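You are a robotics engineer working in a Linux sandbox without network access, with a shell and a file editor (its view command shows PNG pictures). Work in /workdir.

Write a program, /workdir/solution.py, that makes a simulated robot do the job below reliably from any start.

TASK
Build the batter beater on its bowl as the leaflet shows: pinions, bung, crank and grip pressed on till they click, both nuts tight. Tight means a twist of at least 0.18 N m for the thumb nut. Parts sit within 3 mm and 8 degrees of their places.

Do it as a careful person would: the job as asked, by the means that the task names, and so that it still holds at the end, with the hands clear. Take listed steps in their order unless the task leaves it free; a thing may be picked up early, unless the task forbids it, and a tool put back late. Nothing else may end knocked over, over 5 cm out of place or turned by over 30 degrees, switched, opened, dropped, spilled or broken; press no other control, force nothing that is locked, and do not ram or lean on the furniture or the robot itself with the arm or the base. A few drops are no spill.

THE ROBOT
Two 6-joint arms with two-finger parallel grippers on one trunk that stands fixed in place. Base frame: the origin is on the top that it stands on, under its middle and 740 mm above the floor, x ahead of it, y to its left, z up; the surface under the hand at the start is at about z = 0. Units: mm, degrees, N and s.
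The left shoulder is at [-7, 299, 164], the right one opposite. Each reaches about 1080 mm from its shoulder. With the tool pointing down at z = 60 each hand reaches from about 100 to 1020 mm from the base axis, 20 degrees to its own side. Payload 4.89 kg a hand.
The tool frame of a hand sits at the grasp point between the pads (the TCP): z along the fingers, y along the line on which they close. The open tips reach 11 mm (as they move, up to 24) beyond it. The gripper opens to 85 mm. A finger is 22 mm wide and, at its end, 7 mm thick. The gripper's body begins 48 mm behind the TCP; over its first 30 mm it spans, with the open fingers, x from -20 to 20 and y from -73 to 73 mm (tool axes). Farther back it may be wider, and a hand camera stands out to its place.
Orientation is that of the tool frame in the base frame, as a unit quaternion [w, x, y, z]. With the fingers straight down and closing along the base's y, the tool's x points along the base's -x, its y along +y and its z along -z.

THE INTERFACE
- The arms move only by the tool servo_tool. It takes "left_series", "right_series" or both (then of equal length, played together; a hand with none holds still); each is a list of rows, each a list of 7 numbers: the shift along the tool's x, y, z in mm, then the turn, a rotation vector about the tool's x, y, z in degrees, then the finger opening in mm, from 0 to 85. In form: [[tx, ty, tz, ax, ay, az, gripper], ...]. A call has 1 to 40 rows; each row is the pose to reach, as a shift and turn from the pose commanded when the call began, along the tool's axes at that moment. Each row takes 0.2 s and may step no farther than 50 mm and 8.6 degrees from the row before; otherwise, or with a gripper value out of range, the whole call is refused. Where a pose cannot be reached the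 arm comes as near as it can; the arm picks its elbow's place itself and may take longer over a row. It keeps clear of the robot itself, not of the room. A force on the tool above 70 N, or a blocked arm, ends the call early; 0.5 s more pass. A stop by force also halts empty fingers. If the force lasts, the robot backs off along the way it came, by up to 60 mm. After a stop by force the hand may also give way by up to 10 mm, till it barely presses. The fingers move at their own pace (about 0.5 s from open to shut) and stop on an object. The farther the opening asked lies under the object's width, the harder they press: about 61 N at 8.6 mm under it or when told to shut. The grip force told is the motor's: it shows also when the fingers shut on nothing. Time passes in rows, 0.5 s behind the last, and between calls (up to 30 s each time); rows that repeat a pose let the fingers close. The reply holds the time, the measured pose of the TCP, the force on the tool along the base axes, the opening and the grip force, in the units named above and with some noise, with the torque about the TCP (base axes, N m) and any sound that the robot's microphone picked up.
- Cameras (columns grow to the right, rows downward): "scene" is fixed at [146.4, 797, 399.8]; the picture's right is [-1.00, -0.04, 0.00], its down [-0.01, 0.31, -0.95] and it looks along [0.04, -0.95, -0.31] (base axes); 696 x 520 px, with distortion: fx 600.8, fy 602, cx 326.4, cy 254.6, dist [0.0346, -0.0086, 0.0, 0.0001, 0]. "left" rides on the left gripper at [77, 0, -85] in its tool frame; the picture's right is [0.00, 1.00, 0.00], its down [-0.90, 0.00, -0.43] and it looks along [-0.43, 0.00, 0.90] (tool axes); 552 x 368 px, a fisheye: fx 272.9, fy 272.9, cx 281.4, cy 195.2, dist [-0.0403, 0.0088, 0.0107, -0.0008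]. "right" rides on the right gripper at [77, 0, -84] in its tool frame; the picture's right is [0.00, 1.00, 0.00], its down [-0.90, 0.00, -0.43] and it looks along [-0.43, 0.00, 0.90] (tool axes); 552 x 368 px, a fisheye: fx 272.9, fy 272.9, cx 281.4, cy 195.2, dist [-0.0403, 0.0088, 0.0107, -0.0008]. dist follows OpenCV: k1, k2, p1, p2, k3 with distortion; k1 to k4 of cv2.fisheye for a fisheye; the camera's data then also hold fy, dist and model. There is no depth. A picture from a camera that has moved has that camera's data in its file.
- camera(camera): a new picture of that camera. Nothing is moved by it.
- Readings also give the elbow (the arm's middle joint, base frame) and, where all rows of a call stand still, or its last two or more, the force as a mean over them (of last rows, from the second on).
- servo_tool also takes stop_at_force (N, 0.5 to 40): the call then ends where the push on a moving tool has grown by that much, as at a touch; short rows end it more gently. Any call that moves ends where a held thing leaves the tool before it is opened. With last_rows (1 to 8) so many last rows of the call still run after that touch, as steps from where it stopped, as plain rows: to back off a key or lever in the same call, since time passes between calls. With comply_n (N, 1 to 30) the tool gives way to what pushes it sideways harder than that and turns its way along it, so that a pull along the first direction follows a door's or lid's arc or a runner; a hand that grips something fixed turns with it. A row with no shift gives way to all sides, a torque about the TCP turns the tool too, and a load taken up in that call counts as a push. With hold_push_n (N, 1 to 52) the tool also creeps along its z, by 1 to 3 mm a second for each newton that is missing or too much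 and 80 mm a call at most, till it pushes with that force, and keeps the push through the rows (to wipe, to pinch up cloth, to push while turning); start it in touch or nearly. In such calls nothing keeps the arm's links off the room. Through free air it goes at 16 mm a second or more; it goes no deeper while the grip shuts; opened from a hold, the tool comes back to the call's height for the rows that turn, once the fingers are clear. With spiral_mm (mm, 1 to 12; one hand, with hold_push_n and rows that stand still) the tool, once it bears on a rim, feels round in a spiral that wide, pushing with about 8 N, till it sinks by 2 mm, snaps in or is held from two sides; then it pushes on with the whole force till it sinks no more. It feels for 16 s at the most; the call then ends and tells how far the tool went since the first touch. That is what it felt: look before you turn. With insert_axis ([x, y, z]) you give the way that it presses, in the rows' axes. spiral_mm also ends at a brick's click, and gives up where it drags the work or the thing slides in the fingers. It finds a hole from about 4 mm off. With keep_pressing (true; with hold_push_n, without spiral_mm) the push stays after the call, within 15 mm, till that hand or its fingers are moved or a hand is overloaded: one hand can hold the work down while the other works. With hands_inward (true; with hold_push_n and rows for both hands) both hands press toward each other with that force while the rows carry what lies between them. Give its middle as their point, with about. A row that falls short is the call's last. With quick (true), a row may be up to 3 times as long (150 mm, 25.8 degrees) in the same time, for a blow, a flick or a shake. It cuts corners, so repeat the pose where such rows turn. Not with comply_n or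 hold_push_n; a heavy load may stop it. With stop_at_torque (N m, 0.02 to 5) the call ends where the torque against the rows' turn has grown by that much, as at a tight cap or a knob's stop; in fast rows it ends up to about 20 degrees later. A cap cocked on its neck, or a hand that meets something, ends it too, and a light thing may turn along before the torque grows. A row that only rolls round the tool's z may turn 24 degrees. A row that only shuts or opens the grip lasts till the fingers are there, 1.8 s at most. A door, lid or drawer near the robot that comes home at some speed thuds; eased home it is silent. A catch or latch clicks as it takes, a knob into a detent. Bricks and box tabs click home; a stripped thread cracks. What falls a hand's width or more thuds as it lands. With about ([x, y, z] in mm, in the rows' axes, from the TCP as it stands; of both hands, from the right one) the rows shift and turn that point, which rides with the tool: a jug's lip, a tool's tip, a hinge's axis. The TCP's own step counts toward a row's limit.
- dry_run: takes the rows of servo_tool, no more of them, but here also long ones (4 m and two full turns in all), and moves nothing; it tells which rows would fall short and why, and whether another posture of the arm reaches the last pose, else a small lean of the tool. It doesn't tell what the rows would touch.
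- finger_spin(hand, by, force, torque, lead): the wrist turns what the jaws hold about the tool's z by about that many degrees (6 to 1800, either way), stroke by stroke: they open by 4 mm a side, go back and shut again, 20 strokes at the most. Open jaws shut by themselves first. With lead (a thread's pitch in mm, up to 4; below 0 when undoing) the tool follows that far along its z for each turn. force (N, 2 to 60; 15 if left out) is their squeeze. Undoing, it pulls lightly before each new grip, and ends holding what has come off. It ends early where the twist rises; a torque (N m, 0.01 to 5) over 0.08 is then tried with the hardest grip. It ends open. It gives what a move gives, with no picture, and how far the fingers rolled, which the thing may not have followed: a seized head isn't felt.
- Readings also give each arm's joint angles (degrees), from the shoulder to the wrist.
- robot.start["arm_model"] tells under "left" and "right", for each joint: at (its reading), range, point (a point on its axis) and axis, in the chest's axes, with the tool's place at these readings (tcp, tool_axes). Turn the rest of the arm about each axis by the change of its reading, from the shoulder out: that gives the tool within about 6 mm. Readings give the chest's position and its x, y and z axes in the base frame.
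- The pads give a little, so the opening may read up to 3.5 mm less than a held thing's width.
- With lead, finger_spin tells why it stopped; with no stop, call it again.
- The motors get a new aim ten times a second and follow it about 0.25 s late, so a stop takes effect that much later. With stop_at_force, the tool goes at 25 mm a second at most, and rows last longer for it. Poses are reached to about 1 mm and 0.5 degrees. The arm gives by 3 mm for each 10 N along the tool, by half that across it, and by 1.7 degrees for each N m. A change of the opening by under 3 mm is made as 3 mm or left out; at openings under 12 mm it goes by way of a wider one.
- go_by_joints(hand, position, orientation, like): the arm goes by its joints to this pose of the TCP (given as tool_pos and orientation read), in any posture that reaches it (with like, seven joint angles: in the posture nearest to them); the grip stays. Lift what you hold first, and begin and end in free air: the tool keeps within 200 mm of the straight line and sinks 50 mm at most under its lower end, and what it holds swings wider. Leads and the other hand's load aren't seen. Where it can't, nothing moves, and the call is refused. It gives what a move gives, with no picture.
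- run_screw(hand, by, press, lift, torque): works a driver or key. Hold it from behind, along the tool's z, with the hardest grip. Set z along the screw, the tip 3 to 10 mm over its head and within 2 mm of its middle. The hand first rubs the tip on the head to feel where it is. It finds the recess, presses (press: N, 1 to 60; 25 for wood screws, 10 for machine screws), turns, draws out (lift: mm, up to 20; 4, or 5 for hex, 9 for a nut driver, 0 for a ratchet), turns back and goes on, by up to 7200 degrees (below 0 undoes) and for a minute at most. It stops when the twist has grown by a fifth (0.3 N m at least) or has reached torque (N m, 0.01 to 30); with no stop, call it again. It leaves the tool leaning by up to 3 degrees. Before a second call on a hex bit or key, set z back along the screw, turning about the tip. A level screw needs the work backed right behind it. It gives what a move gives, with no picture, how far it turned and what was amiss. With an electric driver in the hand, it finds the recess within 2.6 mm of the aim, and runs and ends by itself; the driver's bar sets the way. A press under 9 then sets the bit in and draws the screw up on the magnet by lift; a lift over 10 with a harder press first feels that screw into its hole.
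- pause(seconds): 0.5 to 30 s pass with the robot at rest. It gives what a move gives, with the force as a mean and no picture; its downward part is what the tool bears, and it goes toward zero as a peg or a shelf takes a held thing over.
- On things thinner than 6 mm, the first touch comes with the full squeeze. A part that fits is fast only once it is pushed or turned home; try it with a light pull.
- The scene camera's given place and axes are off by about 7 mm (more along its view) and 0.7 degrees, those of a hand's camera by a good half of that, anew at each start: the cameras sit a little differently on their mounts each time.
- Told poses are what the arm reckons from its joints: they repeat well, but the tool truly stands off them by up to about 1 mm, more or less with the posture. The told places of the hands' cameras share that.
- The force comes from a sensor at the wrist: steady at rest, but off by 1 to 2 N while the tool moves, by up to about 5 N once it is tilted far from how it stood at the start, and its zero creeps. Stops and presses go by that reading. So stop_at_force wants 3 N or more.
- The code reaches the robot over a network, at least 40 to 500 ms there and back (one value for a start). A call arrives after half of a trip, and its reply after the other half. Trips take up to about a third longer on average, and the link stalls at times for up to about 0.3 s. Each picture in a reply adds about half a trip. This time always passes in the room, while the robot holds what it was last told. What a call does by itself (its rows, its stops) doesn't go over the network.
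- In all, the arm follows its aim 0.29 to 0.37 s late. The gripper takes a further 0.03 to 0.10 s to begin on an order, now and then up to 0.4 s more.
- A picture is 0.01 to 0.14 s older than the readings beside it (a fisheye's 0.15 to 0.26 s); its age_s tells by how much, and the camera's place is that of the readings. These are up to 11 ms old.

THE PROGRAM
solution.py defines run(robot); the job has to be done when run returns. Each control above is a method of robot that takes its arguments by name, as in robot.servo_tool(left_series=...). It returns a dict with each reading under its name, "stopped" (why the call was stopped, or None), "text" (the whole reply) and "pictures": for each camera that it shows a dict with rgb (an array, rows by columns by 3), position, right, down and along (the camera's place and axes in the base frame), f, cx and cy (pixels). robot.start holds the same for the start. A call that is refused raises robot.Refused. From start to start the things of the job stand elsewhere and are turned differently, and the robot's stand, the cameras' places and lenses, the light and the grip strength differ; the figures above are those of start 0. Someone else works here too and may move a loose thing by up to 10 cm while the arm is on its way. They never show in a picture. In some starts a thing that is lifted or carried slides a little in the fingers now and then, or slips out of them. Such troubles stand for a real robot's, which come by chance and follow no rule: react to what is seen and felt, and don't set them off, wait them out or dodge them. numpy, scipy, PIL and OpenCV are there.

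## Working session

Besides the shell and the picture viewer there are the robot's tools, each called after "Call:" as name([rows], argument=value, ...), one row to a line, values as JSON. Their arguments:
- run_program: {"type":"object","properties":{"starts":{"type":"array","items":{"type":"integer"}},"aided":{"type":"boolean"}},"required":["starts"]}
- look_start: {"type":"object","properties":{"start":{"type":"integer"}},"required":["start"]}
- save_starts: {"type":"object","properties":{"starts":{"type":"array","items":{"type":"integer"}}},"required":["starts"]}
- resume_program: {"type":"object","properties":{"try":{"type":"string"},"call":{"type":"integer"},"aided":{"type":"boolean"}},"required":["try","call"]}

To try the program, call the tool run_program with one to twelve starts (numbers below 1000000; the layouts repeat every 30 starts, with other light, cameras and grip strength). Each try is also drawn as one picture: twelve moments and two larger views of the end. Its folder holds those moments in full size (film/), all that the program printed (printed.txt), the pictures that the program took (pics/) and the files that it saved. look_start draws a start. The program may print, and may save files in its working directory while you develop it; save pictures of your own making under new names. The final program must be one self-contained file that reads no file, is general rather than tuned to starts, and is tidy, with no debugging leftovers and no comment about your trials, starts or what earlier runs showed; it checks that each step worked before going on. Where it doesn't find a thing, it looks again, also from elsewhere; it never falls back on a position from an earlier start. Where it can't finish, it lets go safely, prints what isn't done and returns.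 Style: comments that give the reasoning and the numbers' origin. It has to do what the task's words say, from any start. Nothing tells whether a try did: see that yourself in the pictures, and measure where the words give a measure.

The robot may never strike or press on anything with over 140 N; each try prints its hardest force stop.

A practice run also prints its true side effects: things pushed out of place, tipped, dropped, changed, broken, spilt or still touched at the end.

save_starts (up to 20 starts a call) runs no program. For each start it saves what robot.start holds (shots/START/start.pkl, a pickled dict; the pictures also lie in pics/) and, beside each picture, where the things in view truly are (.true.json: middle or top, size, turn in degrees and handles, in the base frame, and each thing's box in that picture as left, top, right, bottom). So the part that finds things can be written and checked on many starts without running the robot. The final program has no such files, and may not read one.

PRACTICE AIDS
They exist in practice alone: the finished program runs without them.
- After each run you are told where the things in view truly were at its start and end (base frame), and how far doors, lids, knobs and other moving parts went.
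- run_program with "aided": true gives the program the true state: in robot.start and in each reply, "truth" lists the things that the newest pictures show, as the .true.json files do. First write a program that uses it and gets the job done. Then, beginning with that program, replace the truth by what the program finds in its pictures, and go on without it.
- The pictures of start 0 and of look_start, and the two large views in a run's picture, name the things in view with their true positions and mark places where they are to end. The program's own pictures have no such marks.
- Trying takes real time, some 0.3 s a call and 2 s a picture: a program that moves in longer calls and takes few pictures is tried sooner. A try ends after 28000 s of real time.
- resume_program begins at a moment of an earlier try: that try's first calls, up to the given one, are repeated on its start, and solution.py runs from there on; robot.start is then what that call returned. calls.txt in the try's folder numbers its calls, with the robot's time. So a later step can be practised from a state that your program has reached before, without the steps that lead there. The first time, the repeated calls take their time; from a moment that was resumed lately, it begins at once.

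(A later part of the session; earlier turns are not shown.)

```bash
cd /workdir && wc -l sol/*.py dev/log.py && cat sol/head.py sol/motion.py
```

```text
   71 sol/head.py
  110 sol/motion.py
  144 sol/shapes.py
  689 sol/task.py
  281 sol/vision.py
   80 dev/log.py
 1375 total
"""Build the batter beater on its bowl, in the leaflet's order."""
import contextlib
import itertools
import math
from dataclasses import dataclass, field, replace

import cv2
import numpy as np
from scipy import fft
from scipy.spatial.transform import Rotation


class Trouble(Exception):
    """A step could not be done."""


# ---------------------------------------------------------------- geometry

def rigid(x=0.0, y=0.0, z=0.0, yaw=0.0):
    """4 x 4 pose of an upright thing."""
    c, s = math.cos(math.radians(yaw)), math.sin(math.radians(yaw))
    return np.array([[c, -s, 0, x], [s, c, 0, y], [0, 0, 1, z], [0, 0, 0, 1.0]])


def twist(six):
    """4 x 4 pose from a shift (mm) and a rotation vector (degrees)."""
    pose = np.eye(4)
    pose[:3, :3] = cv2.Rodrigues(np.radians(np.asarray(six[3:], float)))[0]
    pose[:3, 3] = six[:3]
    return pose


def untwist(pose):
    return np.r_[pose[:3, 3], np.degrees(cv2.Rodrigues(pose[:3, :3])[0].ravel())]


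def tipped(tilt, z=0.0):
    """4 x 4 pose of a thing that is tipped about its y axis."""
    return twist([0, 0, z, 0, tilt, 0])


def apply(pose, points):
    return np.asarray(points, float) @ pose[:3, :3].T + pose[:3, 3]


def yaw_of(pose):
    return math.degrees(math.atan2(pose[1, 0], pose[0, 0]))


def tilt_of(pose):
    """The reverse of tipped, in whole degrees from -179 to 180."""
    return -round(wrap(round(math.degrees(math.atan2(pose[2, 0], pose[2, 2])))))


def wrap(angle, period=360.0):
    """The angle brought to within half a period of zero."""
    return (angle + period / 2) % period - period / 2


def heading(yaw):
    return np.array([math.cos(math.radians(yaw)), math.sin(math.radians(yaw))])


def sunflower(index, spacing):
    """Points that cover a disc evenly from its middle outward; no place is farther from one than 1.2 spacings."""
    return spacing * math.sqrt(index) * heading(137.5 * index)


def apart(a, b):
    """Level distance between two poses."""
    return float(np.hypot(*(a[:2, 3] - b[:2, 3])))


# ---------------------------------------------------------------- the arms

FINGERS_DOWN = np.diag([-1.0, 1.0, -1.0])
ROUNDING = np.array([0.8, 0.8, 0.8, 0.4, 0.4, 0.4])
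GIVE = 0.39  # mm that the command runs ahead of the tool for each N of push along it


def tool_frame(pose):
    """4 x 4 frame of [x, y, z, yaw, pitch, roll]; at zero angles the fingers point down, the camera is to -x."""
    frame = np.eye(4)
    frame[:3, :3] = Rotation.from_euler('ZYX', [pose[3], -pose[4], pose[5]], degrees=True).as_matrix() @ FINGERS_DOWN
    frame[:3, 3] = pose[:3]
    return frame


def tool_pose(frame, near_yaw):
    """The reverse of tool_frame, with the yaw counted on from near_yaw."""
    yaw, pitch, roll = Rotation.from_matrix(frame[:3, :3] @ FINGERS_DOWN).as_euler('ZYX', degrees=True)
    return np.array([*frame[:3, 3], near_yaw + wrap(yaw - near_yaw), -pitch, roll])


class Arm:
    """Moves one hand through poses given in the base frame.

    servo_tool's rows count from the commanded pose, which is never told. `aim` stands in for it: it is reckoned on
    from the rows, and drawn toward the readings.
    """

    def __init__(self, robot, hand, yaw=0.0):
        self.robot, self.hand = robot, hand
        self.sounds = []
        self.opening = 85.0
        self.read(robot.start, yaw)
        self.aim = self.pose.copy()

    def read(self, reply, near_yaw):
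        w, x, y, z = reply[self.hand + '_orientation']
        self.frame = np.eye(4)
        self.frame[:3, :3] = Rotation.from_quat([x, y, z, w]).as_matrix()
        self.frame[:3, 3] = reply[self.hand + '_tool_pos']
        self.pose = tool_pose(self.frame, near_yaw)
        self.gap, self.squeeze = reply[self.hand + '_finger_gap'], reply[self.hand + '_gripper_force']
        self.force = np.array(reply[self.hand + '_force'])
        self.moment = np.array(reply[self.hand + '_moment'])
        self.stopped = reply['stopped']
        self.short = any('out of reach' in key for key in reply)
        if 'heard' in reply:
            self.sounds.append(reply['heard'])

    def path(self, way, step, turn):
        """Poses, each with its opening, at most step mm and turn degrees apart. A short waypoint keeps the remaining
        values; a bare number is a new opening, made while the hand stands still."""
        poses, a = [], np.r_[self.aim, self.opening]
        for point in way:
            b = np.r_[a[:6], point] if np.isscalar(point) else np.r_[point, a[len(point):]]
            count = max(1, math.ceil(np.linalg.norm(b[:3] - a[:3]) / step), math.ceil(np.linalg.norm(b[3:6] - a[3:6]) / turn))
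            poses += [a + (b - a) * (i + 1) / count for i in range(count)]
            a = b
        return poses

    def rows(self, poses):
        back = np.linalg.inv(tool_frame(self.aim))
        steps = [back @ tool_frame(pose) for pose in poses]
        return {self.hand + '_series': [
            [*s[:3, 3].tolist(), *Rotation.from_matrix(s[:3, :3]).as_rotvec(degrees=True).tolist(), float(np.clip(pose[6], 0, 85))]
            for s, pose in zip(steps, poses)]}

    def reaches(self, *way):
        """Whether the arm can go this way. Only the rows' ends are tried, so the last 110 mm down are cut fine."""
        *way, goal = way
        descent = [np.add(goal, [0, 0, over, 0, 0, 0]) for over in range(110, -1, -10)]
        return self.robot.dry_run(**self.rows(self.path(way + descent, 80, 30)[-40:]))['text'].startswith('every row')

    def move(self, *way, opening=None, step=40.0, turn=8.0, rest=0, **options):
        """Go through the waypoints, then rest for so many rows. True if nothing stopped the hand."""
        self.opening = self.opening if opening is None else opening
        poses = self.path(way or [self.aim], step, turn)
        poses += [poses[-1]] * rest
        while poses:
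            # One call holds 40 rows, and its rotation vectors have to stay under half a turn.
            count = min(40, next((i for i, pose in enumerate(poses) if abs(pose[3] - self.aim[3]) > 170), 40))
            now, poses = poses[:count], poses[count:]
            reply = self.robot.servo_tool(**self.rows(now), **options)
            self.opening = now[-1][6]
            self.read(reply, (self.aim[3] + now[-1][3]) / 2)
            self.track(now[-1][:6], options)
            if self.stopped or self.short:
                return False
        return True

    def push(self):
        """The force with which the tool presses down; a reading is off by up to 3 N, or 6 N if the tool leans far."""
        return self.force[2] if self.force[2] > (3 if abs(self.pose[4]) < 20 else 7) else 0.0

    def track(self, goal, options):
        """Bring the stand-in for the commanded pose up to date after a call."""
        push = self.push()
        # The arm stops at whole millimetres and half degrees, so an error up to that says little about the command.
        # It is heeded in part after long moves, where it averages out, and not at all in fine ones.
        error, far = self.pose - goal, np.linalg.norm(goal[:3] - self.aim[:3]) > 30
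        self.aim = self.pose - np.clip(error, -ROUNDING, ROUNDING) * (0.7 if far else 1)
        if push or 'hold_push_n' in options:
            self.aim[[0, 1, 4, 5]] = goal[[0, 1, 4, 5]]  # a pressing arm bends sideways and springs back
        if push or self.stopped or 'hold_push_n' in options:
            self.aim[2] = self.pose[2] - GIVE * push

    def to_height(self, z, **options):
        return self.move([*self.aim[:2], z], **options)
```

```bash
cd /workdir && cat sol/shapes.py
```

```text
# ---------------------------------------------------------------- shapes of the parts

def circle(x, y, r):
    a = np.linspace(0, 2 * np.pi, int(np.clip(4 * r, 16, 120)), endpoint=False)
    return np.stack([x + r * np.cos(a), y + r * np.sin(a)], 1), np.stack([-np.sin(a), np.cos(a)], 1)


def strokes(pairs, spacing=1.5):
    """Points and directions along straight lines, given by their ends."""
    points, directions = [], []
    for a, b in np.asarray(pairs, float):
        length = np.linalg.norm(b - a)
        count = max(1, round(length / spacing))
        points += [a + (b - a) * (i + 0.5) / count for i in range(count)]
        directions += [(b - a) / length] * count
    return np.array(points), np.array(directions)


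def teeth(count, first, root, tip, root_width, tip_width):
    """Outline of a gear whose teeth taper straight from root to tip; one points at the angle `first`."""
    corners = np.array([[root, -root_width / 2], [tip, -tip_width / 2], [tip, tip_width / 2], [root, root_width / 2]])
    ring = np.vstack([corners @ rigid(yaw=first + 360 * i / count)[:2, :2].T for i in range(count)])
    return strokes(list(zip(ring, np.roll(ring, -1, 0))))


@dataclass(eq=False)
class Shape:
    """A rigid thing in its own frame: upright drums and bores (x, y, radius, bottom, top), and other level edges."""
    name: str
    drums: list
    bores: list = field(default_factory=list)
    lines: list = field(default_factory=list)  # ((points, directions), height)
    cores: list = field(default_factory=list)  # drums that fill the other outlines: they hide, but show no edge
    period: float = 0.0  # degrees after which it looks the same again; 0 if it is round
    faces: tuple = ()  # heights of the level edges by which it is searched for; its top, if none are given
    colour: tuple = ((-180, 180), (0, 1), (0, 1))  # ranges of hue (degrees), saturation and brightness
    least: float = 0.5  # likeness from which it counts as seen
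    falls: dict = field(default_factory=dict)  # how else it can lie: tilt about its y axis, and its origin's height then

    def __post_init__(self):
        rims = [(circle(x, y, r), z) for x, y, r, *ends in self.drums + self.bores for z in ends] + self.lines
        self.points = np.vstack([np.c_[p, np.full(len(p), z)] for (p, _), z in rims])
        self.directions = np.vstack([np.c_[d, np.zeros(len(d))] for (_, d), _ in rims])
        self.solids = np.array(self.drums + self.cores, float)
        self.bottom, self.top = self.solids[:, 3].min(), max(self.solids[:, 4].max(), self.points[:, 2].max())
        self.radius = float(np.hypot(self.points[:, 0], self.points[:, 1]).max())
        self.faces = self.faces or (self.top,)

    def middle(self, pose):
        return apply(pose, (self.points.min(0) + self.points.max(0)) / 2)

    def edges(self, eye):
        """Points and directions of the edges that show from `eye`, with the flanks of the drums."""
        points, directions = [self.points], [self.directions]
        for x, y, r, low, high in self.drums:
            away = math.hypot(eye[0] - x, eye[1] - y)
            heights = np.arange(low + 1.5, high - 1, 2.0)
            if away > 2 * r and len(heights):
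                toward, aside = math.atan2(eye[1] - y, eye[0] - x), math.acos(r / away)
                for a in (toward - aside, toward + aside):
                    points.append(np.c_[np.tile([x + r * math.cos(a), y + r * math.sin(a)], (len(heights), 1)), heights])
                    directions.append(np.tile([0, 0, 1.0], (len(heights), 1)))
        points, directions = np.vstack(points), np.vstack(directions)
        shown = ~self.hides(points, eye, -0.15)
        return points[shown], directions[shown]

    def hides(self, points, eye, margin):
        """Which of the points lie behind this shape, grown by margin, for the eye (all in its frame)."""
        start, axes = points[:, :2] @ [1, 1j], self.solids[:, :2] @ [1, 1j]
        level, rise = complex(*eye[:2]) - start + 1e-9, eye[2] - points[:, 2] + 1e-9
        along = (axes - start[:, None]) / level[:, None]  # real part: where on its way to the eye a ray passes an axis
        ray, solid = np.nonzero(np.abs(along.imag) < (self.solids[:, 2] + margin) / np.abs(level)[:, None])
        _, _, radius, low, high = self.solids[solid].T
        first, last = np.sort(np.clip((np.stack([low + 0.02, high - 0.02]) - points[ray, 2]) / rise[ray], 0, 1), 0)
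        passes = along[ray, solid]
        hit = (last > first) & (np.abs((np.clip(passes.real, first, last) - passes) * level[ray]) < radius + margin)
        ray, low, high = ray[hit], low[hit], high[hit]
        ends, blocked = start[ray] + np.stack([first[hit], last[hit]]) * level[ray], np.ones(len(ray), bool)
        for x, y, r, bottom, top in self.bores:
            blocked &= (high <= bottom) | (low >= top) | (np.abs(ends - complex(x, y)).max(0) >= r - margin)
        return np.bincount(ray[blocked], minlength=len(points)) > 0


def round_part(name, steps, bore=None, **more):
    """A turned part from its (radius, bottom, top) steps."""
    bores = [(0, 0, bore, min(s[1] for s in steps), max(s[2] for s in steps))] if bore else []
    return Shape(name, [(0, 0, *step) for step in steps], bores, **more)


def joined(base, parts):
    """One shape from base and the (shape, pose) parts on it. Teeth only hide, since a gear may have turned."""
    drums, bores, lines, cores = list(base.drums), list(base.bores), list(base.lines), list(base.cores)
    for shape, pose in parts:
        for own, new in ((shape.drums, drums), (shape.bores, bores), (shape.cores, cores)):
            new += [(*apply(pose, [x, y, 0])[:2], r, low + pose[2, 3], high + pose[2, 3]) for x, y, r, low, high in own]
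        if shape in (GEAR, PINION):
            cores.append((*pose[:2, 3], np.abs(shape.points[:, :2]).max(), pose[2, 3], pose[2, 3] + shape.faces[0]))
        else:
            turn = pose[:2, :2].T
            lines += [((points @ turn + pose[:2, 3], directions @ turn), z + pose[2, 3]) for (points, directions), z in shape.lines]
    return replace(base, drums=drums, bores=bores, lines=lines, cores=cores)


# Wide enough for a colour cast, the hand's shadow and some glare; they only tell apart parts of like outline.
TEAL, YELLOW = ((140, 215), (0.15, 1), (0, 1)), ((32, 70), (0.3, 1), (0, 1))
RED, ORANGE, BROWN = ((-30, 12), (0.2, 1), (0, 1)), ((12, 34), (0.45, 1), (0, 1)), ((12, 36), (0.25, 1), (0, 1))
METAL, BLACK = ((-180, 180), (0, 0.4), (0.2, 1)), ((-180, 180), (0, 0.45), (0, 0.65))
SOCKETS, STUDS, FILLER, CRANK_PIN = [(0, 34), (0, -34)], [(46, 0), (-46, 0)], (-40, -33), (0, -48.3)
BOARD = 10.0  # top of the two boards that the kit lies on
HALF_CIRCLES = [(p[k], d[k]) for x in (46, -46) for p, d in [circle(x, 0, 13)] for k in [np.abs(p[:, 0]) > 46]]

# Sizes in mm, measured on the parts. Each frame is turned as the leaflet's view from above shows the part; its
# origin is under the part's axis, but the deck's is on its top face.
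BOWL = Shape('bowl', [(x, y, 7.5, 6, 20) for x, y in SOCKETS], [(x, y, 3.3, 6, 20) for x, y in SOCKETS],
             lines=[(circle(0, 0, 70.5), 88), (circle(0, 0, 67.6), 88)], cores=[(0, 0, 1, 0, 6)], period=180, faces=(88,))
WHISK = round_part('whisk', [(6.4, 66, 80), (3.9, 80, 97.5), (2.9, 97.5, 107.8)], lines=[(circle(0, 0, 4.3), 19)],
                   cores=[(0, 0, 2.5, 0, 18)], faces=(19, 66, 80, 97.5, 107.8), colour=BLACK, least=0.4, falls={104: 29})
# In the deck's frame, and only its top face, since its flanks mirror.
WHISK_TIP = Shape('whisk tip', [], lines=[(circle(0, 0, 2.6), 18.8)], cores=[(0, 0, 2.6, 17.8, 18.8)])
DECK = Shape('deck', [(0, 0, 73, -5.3, 0), (0, 0, 6, 0, 21)] + [(x, y, 3, 0, 43) for x, y in STUDS],
             lines=[(circle(x, y, 8), 0) for x, y in SOCKETS] + [(circle(*FILLER, 9), 0)],
             cores=[(0, 0, 1, -13.3, -5.3)], period=360, faces=(0,), colour=TEAL)
BUSH = round_part('bush', [(7, 0, 5.7), (9.8, 5.7, 14.1)], 4.8, colour=YELLOW, falls={90: 9.8, 180: 14.1})
BUNG = round_part('bung', [(8.3, 0, 7.6), (11.9, 7.6, 17)], colour=ORANGE, falls={90: 11.9, 180: 17})
WASHER = round_part('washer', [(10.8, 0, 9.2)], 6.7, colour=METAL, falls={90: 10.8})
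GEAR = Shape('drive gear', [(0, 0, 10, 10, 16.5), (0, 0, 6, 16.5, 43), (0, 0, 4.75, 43, 56)],
             lines=[(teeth(18, 90, 18.8, 24, 4.2, 1.6), 10)], cores=[(0, 0, 21, 0, 10)], period=20, faces=(10,),
             colour=METAL, least=0.33, falls={113: 26})
PINION = Shape('pinion', [], [(0, 0, 3.25, 0, 10.2)], lines=[(teeth(10, 0, 9.25, 13.6, 2.1, 1), 10.2)],
               cores=[(0, 0, 11, 0, 10.2)], period=36, colour=YELLOW, least=0.3)
POST = round_part('post', [(7.9, 0, 27.3)], 3.6, colour=BLACK, falls={90: 7.9})
BRIDGE = Shape('bridge', [], [(x, y, 3.3, 0, 9) for x, y in STUDS] + [(0, 0, 6.2, 0, 9)],
               lines=[(line, z) for z in (0, 9) for line in HALF_CIRCLES + [strokes([[(-46, y), (46, y)] for y in (13, -13)])]],
               cores=[(x, 0, 13, 0, 9) for x in np.linspace(-46, 46, 24)], period=180, colour=TEAL)
NUT = round_part('thumb nut', [(8, 0, 5), (12.65, 5, 14)], 3.3, colour=RED, falls={90: 12.65, 180: 14})
CRANK = Shape('crank', [(0, 0, 9.8, 0, 14), (*CRANK_PIN, 9, 0, 9), (*CRANK_PIN, 2.8, 9, 23.8)], [(0, 0, 4.8, 0, 14)],
              lines=[(strokes([[(x, -9), (x, -41)] for x in (6.75, -6.75)]), z) for z in (2, 9)],
              cores=[(0, y, 6.75, 2, 9) for y in np.linspace(-14, -42, 10)], period=360, faces=(9, 14), colour=BLACK,
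              falls={90: 9.8, -90: 9.8})
GRIP = Shape('grip', [], lines=[(circle(0, 0, r), z) for r, z in ((9.7, 0), (9.9, 15.4), (11.6, 29), (7, 33.3))],
             cores=[(0, 0, *step) for step in ((9.5, 0, 19), (10.2, 19, 23), (11.2, 23, 29), (7, 29, 33.3))],
             faces=(0, 29), colour=BROWN, least=0.4, falls={86: 9.7})
```

```bash
cd /workdir && cat sol/vision.py
```

```text
# ---------------------------------------------------------------- seeing

FINGER_TIP = 24.0  # how far the tips reach beyond the TCP when they are no more than 25 mm apart


def faint(colours):
    """Slope (levels per pixel) under which an edge counts for little: that of the boards' grain, 4 % of the light."""
    return 0.04 * (colours.mean(-1) + 30)


def tip_reach(gap):
    """The tips draw back on an arc as they open, to 11 mm at 85 mm."""
    return float(np.interp(gap, [25, 38, 45, 60, 85], [FINGER_TIP, 22.2, 21.2, 18.5, 11]))


class View:
    """A picture of a hand's fisheye camera. `mount` is shared by all its pictures: true pose = told pose @ mount."""

    def __init__(self, picture, mount, tool, gap):
        self.picture, self.mount, self.tool, self.gap = picture, mount, tool, gap
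        self.rgb = cv2.GaussianBlur(picture['rgb'].astype(np.float32), (0, 0), 0.6)
        u, _, v = np.linalg.svd(np.stack([picture[axis] for axis in ('right', 'down', 'along')], 1))
        self.told = np.eye(4)
        self.told[:3, :3], self.told[:3, 3] = u @ v, picture['position']

    @property
    def frame(self):
        return self.told @ self.mount

    def project(self, points, frame=None):
        frame = self.frame if frame is None else frame
        x, y, z = np.moveaxis((points - frame[:3, 3]) @ frame[:3, :3], -1, 0)
        off_axis = np.hypot(x, y)
        angle = np.arctan2(off_axis, z)
        scale = angle * np.polyval([*self.picture['dist'][::-1], 1], angle ** 2) / np.maximum(off_axis, 1e-9)
        return np.stack([self.picture['cx'] + self.picture['f'] * x * scale, self.picture['cy'] + self.picture['fy'] * y * scale], -1)

    def sample(self, pixels):
        """Colours at an array of rows by columns by (u, v)."""
        return cv2.remap(self.rgb, pixels.astype(np.float32), None, cv2.INTER_CUBIC, borderMode=cv2.BORDER_REPLICATE)

    def shows(self, points):
        """Which points are inside the picture's bright circle and not behind the gripper."""
        u, v = np.moveaxis(self.project(points), -1, 0)
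        rows, columns = self.rgb.shape[:2]
        shown = (u > 4) & (u < columns - 5) & (v > 4) & (v < rows - 5)
        shown &= np.hypot(u - self.picture['cx'], v - self.picture['cy']) < 0.97 * self.picture['f']
        back = np.linalg.inv(self.tool)
        eye, local = apply(back, self.frame[:3, 3]), apply(back, points)
        for x in (11.5, 0, -11.5):  # front, middle and back of the 22 mm wide fingers
            at = eye + (local - eye) * np.clip((eye[0] - x) / np.maximum(eye[0] - local[..., :1], 1e-6), 0, 1)
            behind_tip = tip_reach(self.gap) + 1 - at[..., 2]
            outward = np.abs(at[..., 1]) - self.gap / 2
            thick = np.interp(behind_tip, [0, 20, 21, 37, 38], [9, 9, 16, 16, 70])  # finger, knuckle, linkage
            shown &= ~((at[..., 0] < 11.6) & (behind_tip > 0) & (((outward > -1) & (outward < thick)) | (at[..., 2] < -40)))
        return shown

    def edges(self, shape, pose, others=()):
        """The shape's edges in this picture: points in its frame, their pixels and unit normals there."""
        eye = self.frame[:3, 3]
        local, directions = shape.edges(apply(np.linalg.inv(pose), eye))
        points = apply(pose, local)
        shown = self.shows(points)
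        for other, place in others:
            back = np.linalg.inv(place)
            shown &= ~other.hides(apply(back, points), apply(back, eye), 0.5)
        pixels = self.project(points[shown])
        along = self.project(apply(pose, local[shown] + directions[shown])) - pixels
        along /= np.linalg.norm(along, axis=1, keepdims=True) + 1e-9
        return local[shown], pixels, along[:, ::-1] * [1, -1]

    def nearest_edges(self, pixels, normals, reach):
        """How far along each normal the best colour edge within reach (pixels) lies, and a weight for it."""
        steps = np.arange(-reach - 1, reach + 1.01, 0.5)
        line = pixels[:, None] + steps[:, None] * normals[:, None]
        aside = (normals[:, ::-1] * [1, -1])[:, None]
        profile = sum(self.sample(line + k * aside) for k in (-0.8, 0, 0.8)) / 3
        slope, steps = np.linalg.norm(profile[:, 2:] - profile[:, :-2], axis=2), steps[1:-1]
        before, middle, after = slope[:, :-2], slope[:, 1:-1], slope[:, 2:]
        merit = ((middle >= before) & (middle >= after)) * np.sqrt(middle) * np.exp(-(steps[1:-1] / reach) ** 2)
        best = np.arange(len(pixels)), merit.argmax(1)
        between = 0.5 * (before[best] - after[best]) / np.minimum(before[best] - 2 * middle[best] + after[best], -1e-6)
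        weight = (merit[best] > 0) * middle[best] ** 2 / (middle[best] ** 2 + (1.5 * faint(profile.mean(1))) ** 2)
        return steps[1:-1][best[1]] + 0.5 * np.clip(between, -1, 1), weight

    def agreement(self, pixels, normals):
        """Per edge point: near 1 where the picture has an edge that runs the same way, about 0 by chance."""
        aside = normals[:, ::-1] * [1, -1]
        a, b, c, d = np.moveaxis(self.sample(pixels[:, None] + 0.5 * np.stack([normals, -normals, aside, -aside], 1)), 1, 0)
        across, along = ((a - b) ** 2).sum(1), ((c - d) ** 2).sum(1)
        return (across - along) / (across + along + faint((a + b) / 2) ** 2)


def likeness(shape, pose, views, others=()):
    """Mean agreement of the shape's edges with the pictures; a handful of points alone can't make it high."""
    total, count = 0.0, 10
    for view in views:
        _, pixels, normals = view.edges(shape, pose, others)
        if len(pixels):
            total, count = total + view.agreement(pixels, normals).sum(), count + len(pixels)
    return total / count


def fit(shape, pose, views, slack, reach=2.5, others=(), about=None, mount_slack=(0,) * 6):
    """The pose at which the shape's edges lie best on those in the pictures.

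    slack is the error to expect in the given pose (mm along the axes of the frame `about`, by default its own, then
    degrees about them; 0 holds a value), reach the error in pixels. With mount_slack, the error to expect in the
    camera's told place, its mount is fitted too, and changed in place.
    """
    about = pose if about is None else about
    within = np.linalg.inv(about) @ pose
    prior = np.array([*slack, *mount_slack], float)
    free = np.flatnonzero(prior)
    values = np.r_[np.zeros(6), untwist(views[0].mount)]
    for window in [w for w in (12, 8, 5, 3.5) if w <= reach] + [min(reach, 2.5), 1.5, 1.5, 1.0]:
        found = []
        for view in views:
            local, pixels, normals = view.edges(shape, about @ twist(values[:6]) @ within, others)
            if len(pixels):
                offsets, weights = view.nearest_edges(pixels, normals, window)
                found.append((view, local, pixels + offsets[:, None] * normals, normals, weights))
        if not found:
            break

        def misses(v):
            place, mount = about @ twist(v[:6]) @ within, twist(v[6:])
            return np.concatenate([((view.project(apply(place, local), view.told @ mount) - seen) * normals).sum(1)
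                                   for view, local, seen, normals, _ in found])

        miss = misses(values)
        slopes = np.stack([(misses(values + 0.01 * np.eye(12)[i]) - miss) / 0.01 for i in free], 1)
        strength, step = np.concatenate([item[4] for item in found]), np.zeros(len(free))
        for _ in range(5):
            # Cauchy weights shut out edges of other things; a pixel's error is taken as 0.5, as neighbours err alike.
            weight = strength / (1 + ((miss + slopes @ step) / (0.3 * window)) ** 2) / 0.5 ** 2
            step = -np.linalg.solve(slopes.T @ (weight[:, None] * slopes) + np.diag(prior[free] ** -2),
                                    slopes.T @ (weight * miss) + values[free] / prior[free] ** 2)
        values[free] += step
        if any(mount_slack):
            views[0].mount[:] = twist(values[6:])
    return about @ twist(values[:6]) @ within


def level_edges(views, z, xs, ys):
    """The edges of the level plane at z as complex numbers of twice their angle, so that dark on light and light
    on dark add up. Only what truly lies at this height falls on the same place in pictures from different sides."""
    plane = np.stack([*np.meshgrid(xs, ys), np.full((len(ys), len(xs)), z)], -1)
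    total, count = 0, 0
    for view in views:
        flat, shown = view.sample(view.project(plane)), view.shows(plane)
        dy, dx = np.gradient(flat, axis=(0, 1))
        xx, yy, xy = (dx * dx).sum(2), (dy * dy).sum(2), (dx * dy).sum(2)
        total, count = total + shown * (xx - yy + 2j * xy) / (xx + yy + faint(flat) ** 2), count + shown
    return (total / np.maximum(count, 1)).astype(np.complex64)


def turns(shape):
    """Yaws through the shape's period, so close that its farthest point moves by 3 mm (172 = 3 mm x 180 / pi)."""
    return np.linspace(0, shape.period, max(1, round(shape.period * shape.radius / 172)), endpoint=False)


def stencil(cells, directions, size):
    """Spectrum of a pattern of edges, whose places and directions are complex numbers."""
    pattern = np.zeros(size, np.complex64)
    np.add.at(pattern, (np.rint(cells.imag).astype(int), np.rint(cells.real).astype(int)), (1j * directions) ** 2)
    return fft.fft2(pattern).conj()


def best_matches(spectrum_at, yaws, area, pad, count):
    """(match, x, y, yaw) at the peaks within the area (x0, x1, y0, y1). spectrum_at(xs, ys, size) gives a function
    of the yaw, which gives the spectrum of the match on that grid."""
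    xs, ys = (np.arange(math.floor(low) - pad, high + pad) for low, high in (area[:2], area[2:]))
    size = [fft.next_fast_len(len(v)) for v in (ys, xs)]
    spectrum, best, best_yaw = spectrum_at(xs, ys, size), np.full(size, -np.inf), np.zeros(size)
    for yaw in yaws:
        match = fft.ifft2(spectrum(yaw)).real
        best_yaw[match > best] = yaw
        best = np.maximum(best, match)
    best, peaks = best[pad:len(ys) - pad, pad:len(xs) - pad].copy(), []
    for _ in range(count):
        row, column = np.unravel_index(best.argmax(), best.shape)
        if best[row, column] > 0:
            peaks.append((best[row, column], xs[pad + column], ys[pad + row], best_yaw[pad + row, pad + column]))
        cv2.circle(best, (int(column), int(row)), 3, 0.0, -1)
    return peaks


def candidates(shape, views, z, area, count):
    """Upright poses at height z where the edges of the shape's faces match best."""
    points, directions = shape.points[:, :2] @ [1, 1j], shape.directions[:, :2] @ [1, 1j]

    def spectrum_at(xs, ys, size):
        faces = [(shape.points[:, 2] == face, fft.fft2(level_edges(views, z + face, xs, ys), size)) for face in shape.faces]
        return lambda yaw: sum(seen * stencil(points[on] * turn, directions[on] * turn, size)
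                               for on, seen in faces for turn in [complex(*heading(yaw))])

    return [rigid(x, y, z, yaw) for _, x, y, yaw in best_matches(spectrum_at, turns(shape), area, math.ceil(shape.radius) + 2, count)]


def cast(eye, points, z):
    """Where the points fall on the level plane at z, seen from the eye; as complex numbers."""
    return (eye + (points - eye) * (z - eye[2]) / (points[:, 2:] - eye[2]))[:, :2] @ [1, 1j]


def fallen_candidates(shape, view, stance, area, count):
    """Where the shape's outline in this stance, turned any way, matches best. The outline changes with the side that
    it is seen from, so the area is searched in tiles of 60 mm."""
    middle = apply(stance, shape.points).mean(0)
    stance, eye, peaks = rigid(*-middle[:2]) @ stance, view.frame[:3, 3], []
    span = np.linalg.norm(apply(stance, shape.points) - [0, 0, middle[2]], axis=1).max()
    yaws = np.linspace(0, 360, 1 if tilt_of(stance) == 180 else max(18, round(1.5 * span)), endpoint=False)
    for x, y in itertools.product(np.arange(area[0] + 30, area[1] + 29, 60), np.arange(area[2] + 30, area[3] + 29, 60)):
        def outline(yaw, size):
            pose = rigid(x, y, 0, yaw) @ stance
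            local, directions = shape.edges(apply(np.linalg.inv(pose), eye))
            cells, ahead = (cast(eye, apply(pose, points), middle[2]) for points in (local, local + directions))
            return stencil(cells - complex(x, y), ahead - cells, size) / (np.abs(ahead - cells) ** 2).sum()

        def spectrum_at(xs, ys, size):
            seen = fft.fft2(level_edges([view], middle[2], xs, ys), size)
            return lambda yaw: seen * outline(yaw, size)

        peaks += best_matches(spectrum_at, yaws, around(rigid(x, y), 30), math.ceil(1.5 * span) + 2, 3)
    return [rigid(x, y, 0, yaw) @ stance for _, x, y, yaw in sorted(peaks, reverse=True)[:count]]


def has_colour(shape, pose, views):
    """Whether the shape's broad faces have its colour in one of the pictures (in another they may glare)."""
    broad = shape.solids[shape.solids[:, 2] > 0.7 * shape.solids[:, 2].max()]
    points = apply(pose, [(x + 0.75 * r * c, y + 0.75 * r * s, top) for x, y, r, _, top in broad
                          for c, s in map(heading, range(0, 360, 30))])
    (hue_low, hue_high), *others = shape.colour
    for view in views:
        colours = view.sample(view.project(points)[None])[0][view.shows(points)]
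        if len(colours):
            hue, *rest = cv2.cvtColor(np.clip(np.median(colours, 0)[None, None] / 255, 0, 1), cv2.COLOR_RGB2HSV)[0, 0]
            if (hue - hue_low) % 360 <= hue_high - hue_low and all(low <= v <= high for v, (low, high) in zip(rest, others)):
                return True
    return False


def distinct(shape, views, poses, others, least):
    """(likeness, pose) of those poses that are like enough and of the right colour, the best first and each place once."""
    found = sorted(((likeness(shape, pose, views, others), pose) for pose in poses), key=lambda item: -item[0])
    found = [(score, pose) for score, pose in found if score > least and has_colour(shape, pose, views)]
    return [(score, pose) for i, (score, pose) in enumerate(found) if all(overlap(shape, pose, shape, p) < 0 for _, p in found[:i])]


def find(shape, views, heights, area, others=(), count=8, least=None):
    """Wherever the shape is seen upright with its bottom at one of the heights."""
    poses = []
    for z in heights:
        for pose in candidates(shape, views, z - shape.bottom, area, count):
            if shape.period and shape.radius > 70:  # a rim alone doesn't tell the turn
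                pose = max((pose @ rigid(yaw=yaw) for yaw in turns(shape)), key=lambda p: likeness(shape, p, views, others))
            poses.append(fit(shape, pose, views, (1.5, 1.5, 0, 0, 0, 3 * bool(shape.period)), 3.5, others))
    return distinct(shape, views, poses, others, least or shape.least)


def fit_fallen(shape, pose, views, reach=3.5, others=()):
    return fit(shape, pose, views, (2, 2, 0, 0, 0, 6), reach, others, about=rigid(*shape.middle(pose)))


def find_fallen(shape, views, heights, area, others=(), count=6):
    """Wherever the shape is seen on its side or its head, on one of the heights."""
    poses = [fit_fallen(shape, pose, views, 3.5, others) for z in heights for tilt, height in shape.falls.items() for view in views[:2]
             for pose in fallen_candidates(shape, view, tipped(tilt, z + height), area, count)]
    return distinct(shape, views, poses, others, 0.8 * shape.least)


def overlap(shape, pose, other, place):
    """Above zero if the middles of two parts are too near for both to be there."""
    return 15 - np.linalg.norm((shape.middle(pose) - other.middle(place))[:2])


def around(pose, reach):
    x, y = pose[:2, 3]
    return x - reach, x + reach, y - reach, y + reach
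```

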